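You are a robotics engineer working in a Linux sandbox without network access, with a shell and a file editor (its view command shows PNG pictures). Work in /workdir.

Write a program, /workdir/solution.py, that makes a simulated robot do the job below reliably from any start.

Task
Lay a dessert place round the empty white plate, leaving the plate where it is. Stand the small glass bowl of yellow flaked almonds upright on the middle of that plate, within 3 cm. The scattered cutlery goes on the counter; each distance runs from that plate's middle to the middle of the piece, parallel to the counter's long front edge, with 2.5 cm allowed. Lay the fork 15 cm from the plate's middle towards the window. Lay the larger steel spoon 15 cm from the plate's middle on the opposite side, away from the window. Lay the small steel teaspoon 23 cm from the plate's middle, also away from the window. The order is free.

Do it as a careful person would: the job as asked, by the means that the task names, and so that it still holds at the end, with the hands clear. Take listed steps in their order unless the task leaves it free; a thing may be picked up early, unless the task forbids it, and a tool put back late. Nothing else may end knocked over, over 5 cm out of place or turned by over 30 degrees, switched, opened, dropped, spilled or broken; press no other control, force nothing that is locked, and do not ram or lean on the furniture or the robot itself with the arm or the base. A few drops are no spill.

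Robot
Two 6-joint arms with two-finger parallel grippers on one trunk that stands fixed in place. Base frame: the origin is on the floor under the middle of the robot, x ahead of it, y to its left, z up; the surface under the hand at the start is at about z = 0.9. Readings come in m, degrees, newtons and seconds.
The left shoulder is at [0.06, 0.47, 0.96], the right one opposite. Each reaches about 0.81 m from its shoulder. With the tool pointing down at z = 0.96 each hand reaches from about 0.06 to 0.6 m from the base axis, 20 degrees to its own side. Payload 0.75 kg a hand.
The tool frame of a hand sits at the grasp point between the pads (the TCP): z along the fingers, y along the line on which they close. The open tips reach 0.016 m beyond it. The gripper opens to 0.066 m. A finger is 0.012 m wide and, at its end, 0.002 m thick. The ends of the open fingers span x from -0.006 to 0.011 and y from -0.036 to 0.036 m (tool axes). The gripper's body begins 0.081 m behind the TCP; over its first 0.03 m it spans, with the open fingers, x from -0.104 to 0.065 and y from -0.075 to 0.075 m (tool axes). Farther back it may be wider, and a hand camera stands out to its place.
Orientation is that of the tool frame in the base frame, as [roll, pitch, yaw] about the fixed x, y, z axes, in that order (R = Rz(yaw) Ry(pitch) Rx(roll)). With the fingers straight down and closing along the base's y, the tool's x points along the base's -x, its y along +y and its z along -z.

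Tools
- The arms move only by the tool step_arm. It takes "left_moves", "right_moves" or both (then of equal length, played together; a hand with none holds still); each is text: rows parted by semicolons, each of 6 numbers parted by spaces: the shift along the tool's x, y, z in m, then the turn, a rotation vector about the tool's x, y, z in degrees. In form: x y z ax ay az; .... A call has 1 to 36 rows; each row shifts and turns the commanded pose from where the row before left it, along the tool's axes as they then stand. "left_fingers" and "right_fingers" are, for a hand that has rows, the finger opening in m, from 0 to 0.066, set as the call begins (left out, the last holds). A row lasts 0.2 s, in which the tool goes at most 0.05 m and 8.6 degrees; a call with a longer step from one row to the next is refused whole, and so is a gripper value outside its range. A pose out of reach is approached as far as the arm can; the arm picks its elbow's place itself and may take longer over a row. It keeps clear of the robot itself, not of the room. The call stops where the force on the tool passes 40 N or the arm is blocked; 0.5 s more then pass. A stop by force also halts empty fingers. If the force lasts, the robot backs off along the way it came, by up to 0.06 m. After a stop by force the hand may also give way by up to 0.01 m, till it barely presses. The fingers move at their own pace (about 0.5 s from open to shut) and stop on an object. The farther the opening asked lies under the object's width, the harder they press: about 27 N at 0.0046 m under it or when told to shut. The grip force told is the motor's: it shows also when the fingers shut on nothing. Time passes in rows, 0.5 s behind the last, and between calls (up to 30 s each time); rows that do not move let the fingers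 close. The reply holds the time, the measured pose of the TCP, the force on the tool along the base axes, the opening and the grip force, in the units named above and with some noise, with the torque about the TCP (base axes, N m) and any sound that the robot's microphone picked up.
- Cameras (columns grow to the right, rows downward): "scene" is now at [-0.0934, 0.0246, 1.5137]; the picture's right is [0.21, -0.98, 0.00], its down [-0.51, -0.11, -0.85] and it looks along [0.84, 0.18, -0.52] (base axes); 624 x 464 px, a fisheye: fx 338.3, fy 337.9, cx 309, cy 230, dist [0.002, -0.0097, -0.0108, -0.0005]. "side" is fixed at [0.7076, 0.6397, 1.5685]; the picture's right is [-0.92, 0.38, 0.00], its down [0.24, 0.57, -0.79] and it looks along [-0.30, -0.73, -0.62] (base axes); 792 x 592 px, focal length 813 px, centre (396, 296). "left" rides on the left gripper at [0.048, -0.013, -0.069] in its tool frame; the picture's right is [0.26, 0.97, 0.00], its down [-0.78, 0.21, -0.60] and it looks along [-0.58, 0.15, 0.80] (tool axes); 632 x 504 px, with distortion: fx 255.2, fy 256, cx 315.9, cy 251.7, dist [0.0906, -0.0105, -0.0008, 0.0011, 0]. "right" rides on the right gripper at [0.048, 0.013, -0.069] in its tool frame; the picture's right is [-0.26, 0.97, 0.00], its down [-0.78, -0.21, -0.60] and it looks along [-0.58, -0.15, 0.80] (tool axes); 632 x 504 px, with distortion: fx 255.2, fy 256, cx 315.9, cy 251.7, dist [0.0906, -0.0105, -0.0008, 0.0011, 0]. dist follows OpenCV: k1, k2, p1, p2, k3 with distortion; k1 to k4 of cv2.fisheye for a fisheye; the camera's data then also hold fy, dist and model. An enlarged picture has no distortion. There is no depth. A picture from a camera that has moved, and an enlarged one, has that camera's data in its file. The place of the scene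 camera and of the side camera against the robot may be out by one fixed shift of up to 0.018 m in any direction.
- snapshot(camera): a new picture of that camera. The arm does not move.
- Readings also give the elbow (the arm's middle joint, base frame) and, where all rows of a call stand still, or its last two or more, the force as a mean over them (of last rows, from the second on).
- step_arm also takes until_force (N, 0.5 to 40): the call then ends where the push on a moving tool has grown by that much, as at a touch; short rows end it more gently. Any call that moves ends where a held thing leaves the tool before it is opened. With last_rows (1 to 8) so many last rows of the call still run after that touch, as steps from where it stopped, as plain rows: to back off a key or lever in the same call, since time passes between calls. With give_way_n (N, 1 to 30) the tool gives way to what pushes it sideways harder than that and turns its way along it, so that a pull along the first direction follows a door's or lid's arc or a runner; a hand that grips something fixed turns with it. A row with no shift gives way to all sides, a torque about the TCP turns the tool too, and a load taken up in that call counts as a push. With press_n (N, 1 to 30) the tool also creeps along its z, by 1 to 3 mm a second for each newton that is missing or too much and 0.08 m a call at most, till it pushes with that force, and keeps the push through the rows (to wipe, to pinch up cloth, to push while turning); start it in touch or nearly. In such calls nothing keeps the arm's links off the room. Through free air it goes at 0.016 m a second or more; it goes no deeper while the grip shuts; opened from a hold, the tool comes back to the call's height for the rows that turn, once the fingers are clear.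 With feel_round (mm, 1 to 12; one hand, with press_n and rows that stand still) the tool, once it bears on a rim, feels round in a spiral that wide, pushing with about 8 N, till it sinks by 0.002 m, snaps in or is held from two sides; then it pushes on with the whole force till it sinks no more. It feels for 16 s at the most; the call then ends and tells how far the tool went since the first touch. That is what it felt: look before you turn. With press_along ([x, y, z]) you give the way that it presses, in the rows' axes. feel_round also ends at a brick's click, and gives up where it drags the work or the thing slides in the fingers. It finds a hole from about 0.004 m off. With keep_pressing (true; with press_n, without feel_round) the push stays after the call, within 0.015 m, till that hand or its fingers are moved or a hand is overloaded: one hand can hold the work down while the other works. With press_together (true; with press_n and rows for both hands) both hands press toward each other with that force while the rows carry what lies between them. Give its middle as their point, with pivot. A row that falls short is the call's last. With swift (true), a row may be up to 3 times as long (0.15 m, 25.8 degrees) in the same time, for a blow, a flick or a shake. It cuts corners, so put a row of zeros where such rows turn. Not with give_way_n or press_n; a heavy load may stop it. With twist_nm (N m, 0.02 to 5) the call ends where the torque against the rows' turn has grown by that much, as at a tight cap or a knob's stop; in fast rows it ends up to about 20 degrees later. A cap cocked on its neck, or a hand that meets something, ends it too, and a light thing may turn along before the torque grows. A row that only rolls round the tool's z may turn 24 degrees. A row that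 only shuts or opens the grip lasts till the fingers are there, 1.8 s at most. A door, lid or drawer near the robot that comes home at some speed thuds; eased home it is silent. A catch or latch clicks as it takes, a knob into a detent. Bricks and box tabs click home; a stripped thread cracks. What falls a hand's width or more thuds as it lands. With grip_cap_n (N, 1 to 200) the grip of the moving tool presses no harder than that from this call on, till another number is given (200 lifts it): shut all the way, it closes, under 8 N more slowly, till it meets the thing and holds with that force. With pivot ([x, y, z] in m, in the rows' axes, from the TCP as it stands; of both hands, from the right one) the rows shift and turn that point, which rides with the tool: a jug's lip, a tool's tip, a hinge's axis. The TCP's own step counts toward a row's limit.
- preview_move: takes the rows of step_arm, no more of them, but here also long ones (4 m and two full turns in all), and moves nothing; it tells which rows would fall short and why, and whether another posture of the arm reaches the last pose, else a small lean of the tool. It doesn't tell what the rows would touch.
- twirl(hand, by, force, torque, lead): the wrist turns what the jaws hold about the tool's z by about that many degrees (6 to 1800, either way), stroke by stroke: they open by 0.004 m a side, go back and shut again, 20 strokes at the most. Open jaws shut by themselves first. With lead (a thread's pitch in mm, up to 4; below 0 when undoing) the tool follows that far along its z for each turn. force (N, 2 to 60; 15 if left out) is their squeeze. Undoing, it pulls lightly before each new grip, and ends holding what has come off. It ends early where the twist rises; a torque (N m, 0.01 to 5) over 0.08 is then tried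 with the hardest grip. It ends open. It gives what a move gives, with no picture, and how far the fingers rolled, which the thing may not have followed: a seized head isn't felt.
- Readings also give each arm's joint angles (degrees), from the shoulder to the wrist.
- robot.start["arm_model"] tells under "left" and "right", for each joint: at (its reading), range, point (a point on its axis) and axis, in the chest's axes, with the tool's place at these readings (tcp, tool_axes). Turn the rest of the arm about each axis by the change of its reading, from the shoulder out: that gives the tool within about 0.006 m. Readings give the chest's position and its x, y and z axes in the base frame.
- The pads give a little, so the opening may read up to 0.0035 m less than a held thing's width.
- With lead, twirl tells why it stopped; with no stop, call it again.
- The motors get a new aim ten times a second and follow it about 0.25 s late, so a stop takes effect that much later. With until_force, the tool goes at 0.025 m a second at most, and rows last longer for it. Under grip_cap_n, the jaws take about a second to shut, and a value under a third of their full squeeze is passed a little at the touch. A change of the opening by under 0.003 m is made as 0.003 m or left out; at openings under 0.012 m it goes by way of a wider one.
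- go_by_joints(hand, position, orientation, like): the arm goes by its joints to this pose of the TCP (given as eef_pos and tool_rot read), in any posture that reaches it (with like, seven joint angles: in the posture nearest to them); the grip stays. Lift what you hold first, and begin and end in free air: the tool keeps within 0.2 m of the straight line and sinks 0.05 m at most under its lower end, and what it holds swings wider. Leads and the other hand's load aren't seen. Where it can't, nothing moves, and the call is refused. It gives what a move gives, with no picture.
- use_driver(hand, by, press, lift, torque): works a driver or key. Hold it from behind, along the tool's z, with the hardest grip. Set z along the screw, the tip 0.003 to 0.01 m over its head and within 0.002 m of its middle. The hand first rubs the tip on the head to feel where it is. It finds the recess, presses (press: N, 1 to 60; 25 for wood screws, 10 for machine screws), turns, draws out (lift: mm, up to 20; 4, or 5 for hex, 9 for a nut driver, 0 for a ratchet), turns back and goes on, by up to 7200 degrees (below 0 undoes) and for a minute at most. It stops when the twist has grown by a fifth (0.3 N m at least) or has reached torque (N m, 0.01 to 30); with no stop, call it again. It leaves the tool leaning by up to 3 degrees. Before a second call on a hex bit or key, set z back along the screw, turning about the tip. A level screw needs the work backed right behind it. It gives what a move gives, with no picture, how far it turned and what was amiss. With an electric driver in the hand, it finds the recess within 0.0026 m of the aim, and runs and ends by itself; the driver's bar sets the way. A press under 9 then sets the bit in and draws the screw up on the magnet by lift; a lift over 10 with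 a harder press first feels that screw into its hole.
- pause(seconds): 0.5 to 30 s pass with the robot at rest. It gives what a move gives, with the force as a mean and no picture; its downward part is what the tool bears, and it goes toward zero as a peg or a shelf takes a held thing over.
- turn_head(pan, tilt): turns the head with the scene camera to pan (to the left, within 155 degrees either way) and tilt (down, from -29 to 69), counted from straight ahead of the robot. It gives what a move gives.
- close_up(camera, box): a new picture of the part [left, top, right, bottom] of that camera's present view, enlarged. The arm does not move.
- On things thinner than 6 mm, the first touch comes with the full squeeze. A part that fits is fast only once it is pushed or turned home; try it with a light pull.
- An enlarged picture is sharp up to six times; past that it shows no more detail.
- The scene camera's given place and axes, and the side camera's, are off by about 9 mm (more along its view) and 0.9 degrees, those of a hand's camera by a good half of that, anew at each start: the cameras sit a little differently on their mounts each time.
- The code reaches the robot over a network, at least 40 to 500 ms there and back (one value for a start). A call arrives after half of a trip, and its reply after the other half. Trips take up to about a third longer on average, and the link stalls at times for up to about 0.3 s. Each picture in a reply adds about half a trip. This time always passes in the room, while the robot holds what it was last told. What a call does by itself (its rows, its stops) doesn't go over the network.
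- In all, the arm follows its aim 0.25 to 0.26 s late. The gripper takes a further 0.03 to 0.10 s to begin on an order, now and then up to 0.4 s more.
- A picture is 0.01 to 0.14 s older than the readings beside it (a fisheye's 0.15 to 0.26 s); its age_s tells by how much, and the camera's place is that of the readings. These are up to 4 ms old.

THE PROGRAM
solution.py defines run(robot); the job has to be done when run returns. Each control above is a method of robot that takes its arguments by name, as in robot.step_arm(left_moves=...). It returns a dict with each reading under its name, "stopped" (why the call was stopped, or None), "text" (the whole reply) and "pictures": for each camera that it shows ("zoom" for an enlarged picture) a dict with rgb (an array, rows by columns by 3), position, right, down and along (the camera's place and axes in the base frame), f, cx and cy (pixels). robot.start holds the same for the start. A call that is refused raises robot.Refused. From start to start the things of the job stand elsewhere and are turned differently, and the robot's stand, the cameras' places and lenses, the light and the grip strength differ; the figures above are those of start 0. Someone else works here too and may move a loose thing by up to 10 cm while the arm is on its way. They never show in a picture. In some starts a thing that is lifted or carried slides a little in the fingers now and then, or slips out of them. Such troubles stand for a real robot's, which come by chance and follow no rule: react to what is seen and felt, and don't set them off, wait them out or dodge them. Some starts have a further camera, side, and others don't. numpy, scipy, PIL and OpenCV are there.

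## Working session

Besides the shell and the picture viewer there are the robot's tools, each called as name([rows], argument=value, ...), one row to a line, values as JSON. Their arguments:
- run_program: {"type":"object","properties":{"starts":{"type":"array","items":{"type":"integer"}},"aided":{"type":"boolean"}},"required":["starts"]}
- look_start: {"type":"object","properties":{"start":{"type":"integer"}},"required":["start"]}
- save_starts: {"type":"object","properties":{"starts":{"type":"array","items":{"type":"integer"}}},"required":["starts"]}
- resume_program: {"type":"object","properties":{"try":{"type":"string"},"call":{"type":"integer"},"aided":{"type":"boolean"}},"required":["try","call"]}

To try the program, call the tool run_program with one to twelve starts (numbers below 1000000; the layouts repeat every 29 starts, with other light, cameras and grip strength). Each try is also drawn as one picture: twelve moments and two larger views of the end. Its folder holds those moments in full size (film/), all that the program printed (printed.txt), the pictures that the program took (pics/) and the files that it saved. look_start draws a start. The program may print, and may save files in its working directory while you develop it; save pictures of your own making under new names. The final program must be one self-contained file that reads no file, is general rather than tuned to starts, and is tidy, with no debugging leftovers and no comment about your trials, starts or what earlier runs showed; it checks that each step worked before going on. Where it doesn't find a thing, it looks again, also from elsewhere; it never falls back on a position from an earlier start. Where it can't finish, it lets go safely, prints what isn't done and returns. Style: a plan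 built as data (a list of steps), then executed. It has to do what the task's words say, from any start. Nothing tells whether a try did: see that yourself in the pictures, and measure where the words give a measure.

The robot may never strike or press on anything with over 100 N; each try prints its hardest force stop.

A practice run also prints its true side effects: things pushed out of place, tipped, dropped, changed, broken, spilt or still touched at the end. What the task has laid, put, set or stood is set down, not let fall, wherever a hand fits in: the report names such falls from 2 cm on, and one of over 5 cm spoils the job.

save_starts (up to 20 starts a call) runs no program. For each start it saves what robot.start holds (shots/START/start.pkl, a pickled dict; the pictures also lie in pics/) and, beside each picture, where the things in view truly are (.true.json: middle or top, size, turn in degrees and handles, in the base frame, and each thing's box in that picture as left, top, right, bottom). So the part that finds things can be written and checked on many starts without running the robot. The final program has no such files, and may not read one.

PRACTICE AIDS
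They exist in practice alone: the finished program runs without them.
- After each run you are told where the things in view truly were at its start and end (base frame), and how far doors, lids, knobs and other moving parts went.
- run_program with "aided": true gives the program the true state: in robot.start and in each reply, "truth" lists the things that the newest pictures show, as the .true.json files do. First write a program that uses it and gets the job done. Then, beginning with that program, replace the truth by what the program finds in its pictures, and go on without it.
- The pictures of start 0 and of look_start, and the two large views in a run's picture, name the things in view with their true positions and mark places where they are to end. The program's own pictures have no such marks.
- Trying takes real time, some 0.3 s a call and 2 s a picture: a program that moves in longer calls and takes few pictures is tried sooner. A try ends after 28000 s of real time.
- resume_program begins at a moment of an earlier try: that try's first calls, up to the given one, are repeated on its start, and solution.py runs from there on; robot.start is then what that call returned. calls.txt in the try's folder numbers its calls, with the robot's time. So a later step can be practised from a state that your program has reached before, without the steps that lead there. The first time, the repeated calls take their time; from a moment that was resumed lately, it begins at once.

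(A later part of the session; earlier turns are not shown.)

```bash
cd /workdir; sed -n 901,1250p dev/main.py; cat dev/fault2.py
```

```text
    plate = lying(places["plate"][:2, 3], yaw_of(front))
    return {name: plate @ frame((0, distance, PLATE_WELL if name == "bowl" else 0)) for name, distance in SETTING.items()}


def misplaced(places, front, share):
    """The things that are not seen within this share of their allowance."""
    goals = goals_for(places, front)
    return [name for name in SETTING if name not in places or apart(places[name], goals[name]) > share * ALLOWED[name]]


class Clutter(Chart):
    """Where the survey shows the sharp outlines of things that have no part in the job."""

    def __init__(self, survey, front, places):
        for name, pose in places.items():
            survey = survey.without(np.vstack([circle(radius, z) + (x, y, 0) for x, y, radius, top in posts(name, pose)
                                               for z in (COUNTER_Z, top)]))
        super().__init__(survey, SURVEY_BOX, 0.001)
        dx, dy = (cv2.Sobel(blur(self.shade, 0.7), -1, *order) for order in ((0, 1), (1, 0)))
        clear_view = cv2.erode(np.uint8(self.seen), np.ones((19, 19))) > 0
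        on_counter = clear_view & self.behind(front, 0.025)
        usual = np.median(blur(dx * dx + dy * dy, 4)[on_counter])
        outlines = on_counter & (np.hypot(blur(dx * dx - dy * dy, 4), blur(2 * dx * dy, 4)) > 2.9 * usual)
        self.distance = self.cell * cv2.distanceTransform(np.uint8(~outlines), cv2.DIST_L2, 3)

    def crowding(self, tools, opening):
        """How closely the hand comes to clutter at each of these poses, from 0 to 1."""
        points = np.vstack(hand_points(opening)) @ tools[:, :3, :3].transpose(0, 2, 1) + tools[:, None, :3, 3]
        cells = np.clip((points[..., :2] - self.low) / self.cell, 0, np.subtract(self.distance.shape, 1)).astype(int)
        near = np.clip(1 - self.distance[cells[..., 0], cells[..., 1]] / 0.04, 0, 1)
        return (near * np.clip((CLUTTER_TOP - points[..., 2]) / 0.03, 0, 1)).max(1)


class Planner:
    """Builds the list of transfers, following in `places` where the things will lie on the way."""

    def __init__(self, arms, front, places, clutter, failures):
        self.arms, self.clutter, self.failures = arms, clutter, failures
        self.places, self.goals = dict(places), goals_for(places, front)
        askew = [name for name in PIECES
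                 if name in places and abs(wrapped(yaw_of(places[name]) - yaw_of(front))) > MOST_ASKEW]
        waiting = [name for name in places if name in misplaced(places, front, 0.8) + askew]
        in_the_way = [other for other in PIECES if other in places and not all(
            room_for(name, self.goals[name], {other: places[other]}, 0.008) for name in waiting if name != other)]
        self.waiting = [name for name in SETTING if name in waiting + in_the_way]

    def distrust(self, name, tools):
        """How often the thing has failed to be moved by a hand turned like each of these poses."""
        return sum(np.sum(tools[:, :3, :3] * (failed.source @ failed.grasp)[:3, :3], axis=(1, 2)) > 2.98
                   for failed in self.failures if failed.thing == name)

    def transfer(self, name, source, goal):
        """The easiest way for one arm to take a thing from source to goal, or None."""
        obstacles, best = posts_without(self.places, name), None
        for holds, arm in itertools.product(HOLDS[name], self.arms):
            to_beat = best.cost - holds.cost if best else np.inf
            if to_beat <= 0:
                continue
            ends = source @ holds.poses, goal @ holds.poses
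            costs = [arm.strain(ends[0]) + holds.taking_costs + 0.3 * self.distrust(name, ends[0]),
                     arm.strain(ends[1]) + holds.laying_costs]
            if costs[0].min() + costs[1].min() >= to_beat:
                continue
            costs = [cost + 8 * self.clutter.crowding(tools, holds.opening) for cost, tools in zip(costs, ends)]
            grasp, release = (next((k for k in np.argsort(cost) if cost[k] < to_beat
                                    and hand_fits(tools[k], holds.opening, obstacles)), None)
                              for cost, tools in zip(costs, ends))
            if grasp is not None and release is not None and costs[0][grasp] + costs[1][release] < to_beat:
                best = Transfer(name, arm, holds.opening, source, holds.poses[grasp], goal, holds.poses[release],
                                holds.cost + costs[0][grasp] + costs[1][release])
        return best

    def off_the_goals(self, name, pose):
        return room_for(name, pose, {**self.goals, "plate": self.places["plate"]}, 0.015)

    def first_legs(self, name):
        """Transfers to the free places, within reach of both arms, where a thing can wait on its way."""
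        for spot, yaw in itertools.product(RELAY_SPOTS, np.radians([0] if name == "bowl" else [0, 60, -60])):
            pose = lying(spot, yaw)
            if room_for(name, pose, self.places, 0.025) and self.off_the_goals(name, pose):
                if leg := self.transfer(name, self.places[name], pose):
                    yield leg

    def route(self, name):
        """The transfers that bring a thing to its goal: one, or two by way of a free place."""
        if not room_for(name, self.goals[name], self.places, 0.008):
            return None
        direct = self.transfer(name, self.places[name], self.goals[name])
        if direct and direct.cost < EASY:
            return [direct]
        routes = [[direct], *([leg, self.transfer(name, leg.goal, self.goals[name])] for leg in self.first_legs(name))]
        return min(filter(all, routes), default=None,
                   key=lambda route: sum(1 + leg.cost + 3 * apart(leg.source, leg.goal) for leg in route))

    def next_route(self):
        """The first route that is easy, or else the easiest."""
        routes = {}
        for route in filter(None, map(self.route, self.waiting)):
            routes[max(leg.cost for leg in route)] = route
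            if min(routes) < EASY:
                break
        return routes[min(routes)] if routes else None

    def plan(self):
        """The transfers that finish the job, as far as it can be done, in an order that finds each goal free."""
        plan = []
        while route := self.next_route():
            plan += route
            self.waiting.remove(route[-1].thing)
            self.places[route[-1].thing] = route[-1].goal
        if plan:
            return plan
        asides = (leg for name in self.waiting if not self.off_the_goals(name, self.places[name])
                  for leg in self.first_legs(name))
        return sorted(asides, key=lambda leg: leg.cost)[:1]


# ---------------------------------------------------------------- doing it

HEAD_POSES = [{"pan": -5, "tilt": 44}, {"pan": 4, "tilt": 48}, {"pan": -11, "tilt": 49}]
MOST_PLANS = 12       # from one pose of the head
# Squares of the head's view that cover the counter, as (right, down) slopes of their middles.
TILES = [(u, 0.19) for u in spread(0.72, 0.36)] + [(u, -0.16) for u in (-0.54, -0.18, 0.18, 0.54)]
TILE_HALF = 0.19
# Places from which the hands search the counter for what the head does not find.
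LOOKOUTS = {"left": [(0.24, 0.3), (0.44, 0.3), (0.44, 0.06), (0.24, 0.06)],
            "right": [(0.24, -0.44), (0.48, -0.44), (0.48, -0.19), (0.24, -0.19)]}
LOOKOUT_Z = COUNTER_Z + 0.17
CARRY_HEIGHT, CARRY_CLEARANCE = 0.026, 0.015
ON_EDGE = 0.003       # a handle that leaves the fingers less open than this is held by its faces


def lifts_along(way, name, hold, obstacles):
    """How much each waypoint has to be raised for the hand and the thing in it to pass over the obstacles."""
    own = posts(name, np.eye(4))
    points = np.vstack([placed(np.linalg.inv(hold), own[:, :3] * [1, 1, 0]), *hand_points(0.01)])
    widths = np.pad(own[:, 2:3], ((0, len(points) - len(own)), (0, 0)))
    lifts = []
    for pose in way:
        at = placed(pose, points)
        near = gaps(at, obstacles) < widths + 0.02
        lifts.append(np.max(near * (obstacles[:, 3] + CARRY_CLEARANCE - at[:, 2:]), initial=0))
    return ndimage.uniform_filter1d(ndimage.maximum_filter1d(lifts, 7), 3)


class Waiter:
    """Keeps what is known of the counter and carries the plan out."""

    def __init__(self, robot):
        self.robot = robot
        self.arms = [Arm(robot, side) for side in PARKED]
        self.survey = self.head_error = self.front = None
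        self.places, self.failures = {}, []

    def tile(self, middle):
        """An enlarged, undistorted square of the head camera's view."""
        fisheye = self.robot.start["pictures"]["scene"]
        outline = middle + TILE_HALF * np.array([(u, v) for u in (-1, 0, 1) for v in (-1, 0, 1)])
        lens = np.array([[fisheye["f"], 0, fisheye["cx"]], [0, fisheye["fy"], fisheye["cy"]], [0, 0, 1]])
        grid = cv2.fisheye.distortPoints(outline[None], lens, np.array(fisheye["dist"], float)).reshape(3, 3, 2)
        box = grid[0, :, 0].max(), grid[:, 0, 1].max(), grid[2, :, 0].min(), grid[:, 2, 1].min()
        return View.of(self.robot.close_up(camera="scene", box=[round(side) for side in box])["pictures"]["zoom"])

    def photograph(self):
        for arm in self.arms:
            arm.park()
        return stitch([self.tile(middle) for middle in TILES])

    def find_counter(self):
        """Take a first survey, set the head camera's pose right and find the counter's front edge."""
        survey = self.photograph()
        self.head_error = head_error(survey, [arm.snapshot() for arm in self.arms])
        self.survey = survey.moved(self.head_error)
        self.front = Edges(self.survey, SURVEY_BOX).front_edge()
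        if self.front is not None:
            self.find_places()

    def survey_again(self):
        self.survey = self.photograph().moved(self.head_error)
        self.find_places()

    def find_places(self):
        """Find the things in the survey; the hands look from close by for any that it does not show clearly."""
        self.places = find_things(self.survey, SURVEY_BOX, self.front, {})
        for arm in self.arms:
            for spot in LOOKOUTS[arm.side]:
                if len(self.places) < len(THINGS):
                    arm.go(lying(spot, z=LOOKOUT_Z) @ FINGERS_DOWN)
                    box = box_round(np.add(spot, (0.08, 0)), 0.28)
                    self.places = find_things(arm.look(self.survey), box, self.front, self.places)
            arm.park()
        self.places = find_things(self.survey, SURVEY_BOX, self.front, self.places, FAINT_PIECE_FIT)

    def plate_shift(self):
        """How far the plate has moved since the survey, if the head sees enough of its rim."""
        middle = self.places["plate"][:3, 3]
        view = self.tile((self.survey.pixels(middle) - self.survey.centre) / self.survey.focal).moved(self.head_error)
        rings = Edges(view, box_round(middle, 0.24), COUNTER_Z + PLATE_RIM).rings(PLATE_RADIUS, 0.3)
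        return (rings[0][1] - middle) * [1, 1, 0] if rings else np.zeros(3)

    def close_in(self, step):
        """Bring the open fingers towards the thing along their own axis, watching it. Gives its pose."""
        arm, name, source = step.arm, step.thing, step.source
        back = -(source @ step.grasp)[:3, 2]
        hover = shifted(source @ step.grasp, 0.16 * back)
        arm.go(shifted(hover, max(SAFE_Z - hover[2, 3], 0) * UP), fingers=OPEN)
        arm.look(self.survey, self.places.get("bowl"))
        last = 0.04 * back if name == "bowl" else 0.035 * UP
        for offset, opening in ((0.1 * back, OPEN), (0.065 * back, OPEN), (last, step.opening)):
            arm.go(shifted(source @ step.grasp, offset), 0.012, opening)
            source = find_near(arm.look(self.survey, self.places.get("bowl")), name, source)
            if source is None:
                raise Setback(f"the {name} is not where it was")
        return source

    def take(self, step):
        """Grip the thing. Gives the tool's pose at the grip, and its error from the planned hold."""
        arm, name = step.arm, step.thing
        tool = self.close_in(step) @ step.grasp
        if name == "bowl":
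            arm.go(shifted(tool, -0.014 * tool[:3, 2]), 0.008)
            arm.settle(tool, 0.004)
            if np.linalg.norm(arm.pose()[:3, 3] - tool[:3, 3]) > 0.011:
                raise Setback(f"the {arm.side} hand does not get down to the bowl's wall")
        else:
            arm.settle(shifted(tool, 0.014 * UP), 0.006)
            touch = arm.sink_to_touch(tool[:3, 3] - 0.018 * UP)
            if touch is None or touch > tool[2, 3] + 0.018:
                raise Setback(f"the {arm.side} hand does not feel the counter beside the {name}")
        arm.grip(GENTLE_SQUEEZE if name == "bowl" else FULL_SQUEEZE)
        if not arm.holds_something():
            raise Setback(f"the fingers missed the {name}")
        if name in PIECES and arm.opening() < ON_EDGE:
            raise Setback(f"the {name} has rolled on to its edge in the fingers")
        # The pinch draws the thing sideways to the fingers, so only the rest of the error remains.
        error = tool[:3, :3].T @ (arm.pose()[:3, 3] - tool[:3, 3]) * [1, 0, 1]
        return arm.pose(), frame(error)

    def carry(self, step, hold, tool):
        """Carry the thing low to above `tool`, round tall things, in short calls that keep the height."""
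        arm, obstacles = step.arm, posts_without(self.places, step.thing)
        start, end = arm.pose(), shifted(tool, CARRY_HEIGHT * UP)
        ways = [arm.way(start, end, 0.012)]
        for detour in (0.12, 0.2):
            corner = shifted(end, -detour * self.front[:3, 0])
            ways.append(arm.way(start, corner, 0.012) + arm.way(corner, end, 0.012))
        way, lifts = min(((way, lifts_along(way, step.thing, hold, obstacles)) for way in ways),
                         key=lambda route: route[1].max() + 0.0005 * len(route[0]))
        way = [shifted(pose, lift * UP) for pose, lift in zip(way, lifts)]
        arm.rise(lifts[0])
        for first in range(0, len(way), 2):
            arm.follow(way[first:first + 2])
            if not arm.holds_something():
                raise Setback(f"the {step.thing} slipped from the fingers")

    def put(self, step, hold, tool):
        """Lower the thing until it rests."""
        arm = step.arm
        arm.look(self.survey, arm.pose() @ np.linalg.inv(hold) if step.thing == "bowl" else self.places.get("bowl"))
        arm.settle(shifted(tool, max(arm.pose()[2, 3] - tool[2, 3], 0.02) * UP), 0.006)
        arm.sink_to_touch(tool[:3, 3] - 0.005 * UP)

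    def let_go(self, step):
        step.arm.release(step.opening)
        step.arm.rise(0.045)

    def put_back(self, step, hold, taken_at):
        """Return a thing that is still in the fingers to where it was taken, or at least lower it."""
        if step.arm.holds_something():
            with suppress(Setback):
                self.carry(step, hold, taken_at)
        if step.arm.holds_something():
            step.arm.sink_to_touch(np.append(step.arm.pose()[:2, 3], taken_at[2, 3] - 0.015))

    def transfer(self, step):
        arm = step.arm
        try:
            taken_at, error = self.take(step)
            hold = step.release @ error
            try:
                arm.rise(CARRY_HEIGHT + (0.006 if step.thing == "bowl" else 0))
                self.carry(step, hold, step.goal @ hold)
                goal = shifted(step.goal, self.plate_shift()) if on_plate(step.goal) else step.goal
                if apart(goal, step.goal) > 0.02:
                    raise Setback("the plate has moved")
                self.put(step, hold, goal @ hold)
            except Setback:
                self.put_back(step, hold, taken_at)
                raise
        finally:
            self.let_go(step)

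    def execute(self, plan):
        """Carry the steps out, each checked by a new survey."""
        for step in plan:
            print(f"{step.thing}: {step.arm.side} hand, to x {step.goal[0, 3]:.3f}, y {step.goal[1, 3]:.3f}")
            expected = {**self.places, step.thing: step.goal}
            try:
                self.transfer(step)
            except Setback:
                self.failures.append(step)
                raise
            self.survey_again()
            if any(name not in self.places or apart(self.places[name], pose) > 0.012 for name, pose in expected.items()):
                return

    def build_plan(self):
        if "plate" not in self.places:
            return []
        clutter = Clutter(self.survey, self.front, self.places)
        return Planner(self.arms, self.front, self.places, clutter, self.failures).plan()

    def lay_place(self, head):
        """Plan and work with the head in this pose, and plan anew whenever the counter is not as expected."""
        self.robot.turn_head(**head)
        self.front, self.places, look = None, {}, self.find_counter
        for _ in range(MOST_PLANS):
            try:
                if look:
                    look()
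                look = None
                plan = self.build_plan()
                if not plan:
                    return
                self.execute(plan)
            except Setback as setback:
                print(f"setback: {setback}")
                look = self.find_counter if self.front is None else self.survey_again
        if look:
            with suppress(Setback):
                look()

    def undone(self):
        return misplaced(self.places, self.front, 1.0) if "plate" in self.places else list(SETTING)


def run(robot):
    waiter = Waiter(robot)
    for head in HEAD_POSES:
        try:
            waiter.lay_place(head)
        except robot.Refused as refusal:
            print(f"refused: {refusal}")
        if not waiter.undone():
            print("done: the place is laid")
            return
    print(f"not done, as not seen in place: {', '.join(waiter.undone())}")

# ---- fault injection (dev only): the plate is not found from the first one or two head poses
_HEAD = [0, 0]
_lp = Waiter.lay_place
def _lp2(self, head):
    _HEAD[0] += 1; _HEAD[1] = 1 + int(round(10000 * self.robot.start["right_eef_pos"][0])) % 2
    print("HEAD", head); return _lp(self, head)
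Waiter.lay_place = _lp2
_fp = find_plate
def find_plate(view, box):
    return None if _HEAD[0] <= _HEAD[1] else _fp(view, box)
```

```bash
cd /workdir; cat dev/main.py dev/debug.py dev/fault2.py > solution.py; python3 -m py_compile solution.py && rm -rf __pycache__; ls runs | tail -14
```

```text
024_start93
024_start94
024_start95
024_start96
025_start78
025_start80
025_start83
025_start92
025_start95
025_start96
026_start76
026_start82
026_start89
026_start90
```

run_program(starts=[87,88,89,90,91], aided=true)

```text
start 87: the program ran to its end; ended at 459 s after 372 calls; force stops 0; side effects: none; picture: runs/027_start87/film.png
truly, at the start (base frame, m): smoked glass bowl middle [0.689, -0.208, 0.926], turned -90.0 degrees; side plate middle [0.539, 0.091, 0.91], turned -90.0 degrees; fork middle [0.298, 0.214, 0.911], turned -75.0 degrees; kitchen counter top [0.685, -0.4, 0.9], turned -90.0 degrees; spoon middle [0.299, -0.004, 0.909], turned 70.0 degrees; teaspoon middle [0.31, -0.285, 0.907], turned -30.0 degrees; whisk middle [0.575, -0.73, 0.927], turned 86.0 degrees; wooden spoon middle [0.517, -0.97, 0.908], turned 92.0 degrees; fluted glass bowl middle [0.7, -0.575, 0.928], turned -83.0 degrees
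truly, at the end (base frame, m): smoked glass bowl middle [0.545, 0.09, 0.933], turned 11.0 degrees; side plate middle [0.539, 0.091, 0.91], turned -90.0 degrees; fork middle [0.54, 0.241, 0.911], turned 0.0 degrees; kitchen counter top [0.685, -0.4, 0.9], turned -90.0 degrees; spoon middle [0.544, -0.058, 0.909], turned 1.0 degrees; teaspoon middle [0.538, -0.137, 0.907], turned -1.0 degrees; top counter drawer middle [0.482, -0.4, 0.771], slid to 0.0 (shut 0.0, open 0.475); fluted glass bowl middle [0.659, -0.443, 0.928], turned -90.0 degrees
truly, parts that move: top counter drawer slides from 0 (shut) to 475 (open) mm: 0 at the start, 0 to 0 on the way, 0 at the end; baking cupboard door turns from 0 (shut) to 108 (open) degrees: 0 at the start, 0 to 0 on the way, 0 at the end; second counter drawer slides from 0 (shut) to 475 (open) mm: 0 at the start, 0 to 0 on the way, 0 at the end
HEAD {'pan': -5, 'tilt': 44}
HEAD {'pan': 4, 'tilt': 48}
HEAD {'pan': -11, 'tilt': 49}
bowl: right hand, to x 0.375, y -0.105
bowl: left hand, to x 0.541, y 0.092
fork: left hand, to x 0.542, y 0.242
spoon: right hand, to x 0.540, y -0.058
teaspoon: right hand, to x 0.539, y -0.138
done: the place is laid

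start 88: the program ran to its end; ended at 481 s after 397 calls; force stops 0; side effects: none; picture: runs/027_start88/film.png
truly, at the start (base frame, m): smoked glass bowl middle [0.689, -0.208, 0.926], turned -90.0 degrees; side plate middle [0.547, 0.1, 0.91], turned -90.0 degrees; fork middle [0.305, 0.177, 0.911], turned -75.0 degrees; kitchen counter top [0.685, -0.4, 0.9], turned -90.0 degrees; spoon middle [0.318, -0.15, 0.909], turned 70.0 degrees; teaspoon middle [0.545, -0.321, 0.907], turned -30.0 degrees; whisk middle [0.575, -0.73, 0.927], turned 86.0 degrees; wooden spoon middle [0.517, -0.97, 0.908], turned 92.0 degrees
truly, at the end (base frame, m): smoked glass bowl middle [0.551, 0.1, 0.933], turned 50.0 degrees; side plate middle [0.547, 0.1, 0.91], turned -90.0 degrees; fork middle [0.548, 0.251, 0.911], turned 0.0 degrees; kitchen counter top [0.685, -0.4, 0.9], turned -90.0 degrees; spoon middle [0.553, -0.047, 0.909], turned 0.0 degrees; teaspoon middle [0.551, -0.129, 0.907], turned 0.0 degrees; fluted glass bowl middle [0.659, -0.443, 0.928], turned -90.0 degrees
truly, parts that move: top counter drawer slides from 0 (shut) to 475 (open) mm: 0 at the start, 0 to 0 on the way, 0 at the end; baking cupboard door turns from 0 (shut) to 108 (open) degrees: 0 at the start, 0 to 0 on the way, 0 at the end; second counter drawer slides from 0 (shut) to 475 (open) mm: 0 at the start, 0 to 0 on the way, 0 at the end
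HEAD {'pan': -5, 'tilt': 44}
HEAD {'pan': 4, 'tilt': 48}
HEAD {'pan': -11, 'tilt': 49}
fork: left hand, to x 0.555, y 0.247
bowl: right hand, to x 0.375, y 0.035
bowl: left hand, to x 0.554, y 0.097
teaspoon: right hand, to x 0.553, y -0.133
setback: the teaspoon is not where it was
teaspoon: right hand, to x 0.553, y -0.133
spoon: right hand, to x 0.554, y -0.053
done: the place is laid

start 89: the program ran to its end; ended at 476 s after 392 calls; force stops 0; side effects: none; picture: runs/027_start89/film.png
truly, at the start (base frame, m): smoked glass bowl middle [0.739, -0.259, 0.926], turned -90.0 degrees; side plate middle [0.593, 0.067, 0.91], turned -90.0 degrees; fork middle [0.372, 0.167, 0.911], turned -75.0 degrees; kitchen counter top [0.735, -0.45, 0.9], turned -90.0 degrees; spoon middle [0.358, -0.195, 0.909], turned 70.0 degrees; teaspoon middle [0.512, -0.312, 0.907], turned -30.0 degrees; whisk middle [0.625, -0.78, 0.927], turned 86.0 degrees; wooden spoon middle [0.567, -1.02, 0.908], turned 92.0 degrees
truly, at the end (base frame, m): smoked glass bowl middle [0.597, 0.06, 0.933], turned -11.0 degrees; side plate middle [0.593, 0.067, 0.91], turned -90.0 degrees; fork middle [0.594, 0.217, 0.911], turned 0.0 degrees; kitchen counter top [0.735, -0.45, 0.9], turned -90.0 degrees; spoon middle [0.59, -0.078, 0.909], turned 3.0 degrees; teaspoon middle [0.597, -0.163, 0.907], turned -1.0 degrees
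truly, parts that move: top counter drawer slides from 0 (shut) to 475 (open) mm: 0 at the start, 0 to 0 on the way, 0 at the end; baking cupboard door turns from 0 (shut) to 108 (open) degrees: 0 at the start, 0 to 0 on the way, 0 at the end; second counter drawer slides from 0 (shut) to 475 (open) mm: 0 at the start, 0 to 0 on the way, 0 at the end
HEAD {'pan': -5, 'tilt': 44}
HEAD {'pan': 4, 'tilt': 48}
bowl: right hand, to x 0.340, y -0.000
bowl: left hand, to x 0.593, y 0.064
fork: left hand, to x 0.594, y 0.214
spoon: right hand, to x 0.592, y -0.086
setback: the right arm stopped: stopped in row 2 (right hand): the held thing left the tool; the commanded pose is now the measured one
spoon: right hand, to x 0.592, y -0.086
teaspoon: right hand, to x 0.592, y -0.166
done: the place is laid

start 90: the program ran to its end; ended at 638 s after 410 calls; force stops 2, the hardest at 40 N; side effects: none; picture: runs/027_start90/film.png
truly, at the start (base frame, m): smoked glass bowl middle [0.689, -0.108, 0.926], turned -90.0 degrees; side plate middle [0.548, 0.263, 0.91], turned -90.0 degrees; fork middle [0.354, 0.292, 0.911], turned -75.0 degrees; kitchen counter top [0.685, -0.3, 0.9], turned -90.0 degrees; spoon middle [0.317, 0.036, 0.909], turned 70.0 degrees; teaspoon middle [0.497, -0.237, 0.907], turned -30.0 degrees; whisk middle [0.575, -0.63, 0.927], turned 86.0 degrees; wooden spoon middle [0.517, -0.87, 0.908], turned 92.0 degrees; hob heat dial middle [0.669, -0.88, 0.937], turned to 210.0 degrees (shut 210.0, open 0.0); fluted glass bowl middle [0.7, -0.475, 0.928], turned -83.0 degrees
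truly, at the end (base frame, m): smoked glass bowl middle [0.711, -0.1, 0.926], turned -81.0 degrees; side plate middle [0.548, 0.263, 0.91], turned -90.0 degrees; fork middle [0.552, 0.415, 0.911], turned 0.0 degrees; kitchen counter top [0.685, -0.3, 0.9], turned -90.0 degrees; spoon middle [0.549, 0.107, 0.909], turned -2.0 degrees; teaspoon middle [0.552, 0.032, 0.907], turned 1.0 degrees; whisk middle [0.575, -0.63, 0.927], turned 86.0 degrees
truly, parts that move: hob heat dial turns from 210 (shut) to 0 (open) degrees: 210 at the start, 210 to 210 on the way, 210 at the end; top counter drawer slides from 0 (shut) to 475 (open) mm: 0 at the start, 0 to 0 on the way, 0 at the end; baking cupboard door turns from 0 (shut) to 108 (open) degrees: 0 at the start, 0 to 0 on the way, 0 at the end; second counter drawer slides from 0 (shut) to 475 (open) mm: 0 at the start, 0 to 0 on the way, 0 at the end
HEAD {'pan': -5, 'tilt': 44}
HEAD {'pan': 4, 'tilt': 48}
fork: left hand, to x 0.552, y 0.416
spoon: left hand, to x 0.551, y 0.116
teaspoon: right hand, to x 0.410, y -0.105
teaspoon: left hand, to x 0.550, y 0.036
bowl: right hand, to x 0.375, y 0.140
setback: the right arm stopped: stopped in row 2 (right hand): the force on the tool passed its limit at 40 N (the readings are from after the stop); the commanded pose is now the measured one
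bowl: right hand, to x 0.375, y 0.140
setback: the right arm stopped: stopped in row 3 (right hand): the force on the tool passed its limit at 40 N (the readings are from after the stop); the commanded pose is now the measured one
HEAD {'pan': -11, 'tilt': 49}
not done, as not seen in place: bowl

start 91: the program ran to its end; ended at 454 s after 354 calls; force stops 0; side effects: none; picture: runs/027_start91/film.png
truly, at the start (base frame, m): smoked glass bowl middle [0.689, -0.258, 0.926], turned -90.0 degrees; side plate middle [0.59, 0.146, 0.91], turned -90.0 degrees; fork middle [0.331, 0.143, 0.911], turned -75.0 degrees; kitchen counter top [0.685, -0.45, 0.9], turned -90.0 degrees; spoon middle [0.456, -0.199, 0.909], turned 70.0 degrees; teaspoon middle [0.325, -0.325, 0.907], turned -30.0 degrees; whisk middle [0.575, -0.78, 0.927], turned 86.0 degrees; wooden spoon middle [0.517, -1.02, 0.908], turned 92.0 degrees; fluted glass bowl middle [0.7, -0.625, 0.928], turned -83.0 degrees
truly, at the end (base frame, m): smoked glass bowl middle [0.596, 0.143, 0.933], turned 22.0 degrees; side plate middle [0.59, 0.146, 0.91], turned -90.0 degrees; fork middle [0.591, 0.296, 0.911], turned 0.0 degrees; kitchen counter top [0.685, -0.45, 0.9], turned -90.0 degrees; spoon middle [0.593, 0.002, 0.909], turned -1.0 degrees; teaspoon middle [0.591, -0.082, 0.907], turned 1.0 degrees; top counter drawer middle [0.482, -0.45, 0.771], slid to 0.0 (shut 0.0, open 0.475); fluted glass bowl middle [0.659, -0.493, 0.928], turned -90.0 degrees
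truly, parts that move: top counter drawer slides from 0 (shut) to 475 (open) mm: 0 at the start, 0 to 0 on the way, 0 at the end; baking cupboard door turns from 0 (shut) to 108 (open) degrees: 0 at the start, 0 to 0 on the way, 0 at the end; second counter drawer slides from 0 (shut) to 475 (open) mm: 0 at the start, 0 to 0 on the way, 0 at the end
HEAD {'pan': -5, 'tilt': 44}
HEAD {'pan': 4, 'tilt': 48}
bowl: right hand, to x 0.410, y -0.035
bowl: left hand, to x 0.593, y 0.149
fork: left hand, to x 0.593, y 0.299
teaspoon: right hand, to x 0.593, y -0.081
spoon: right hand, to x 0.593, y -0.001
done: the place is laid
```

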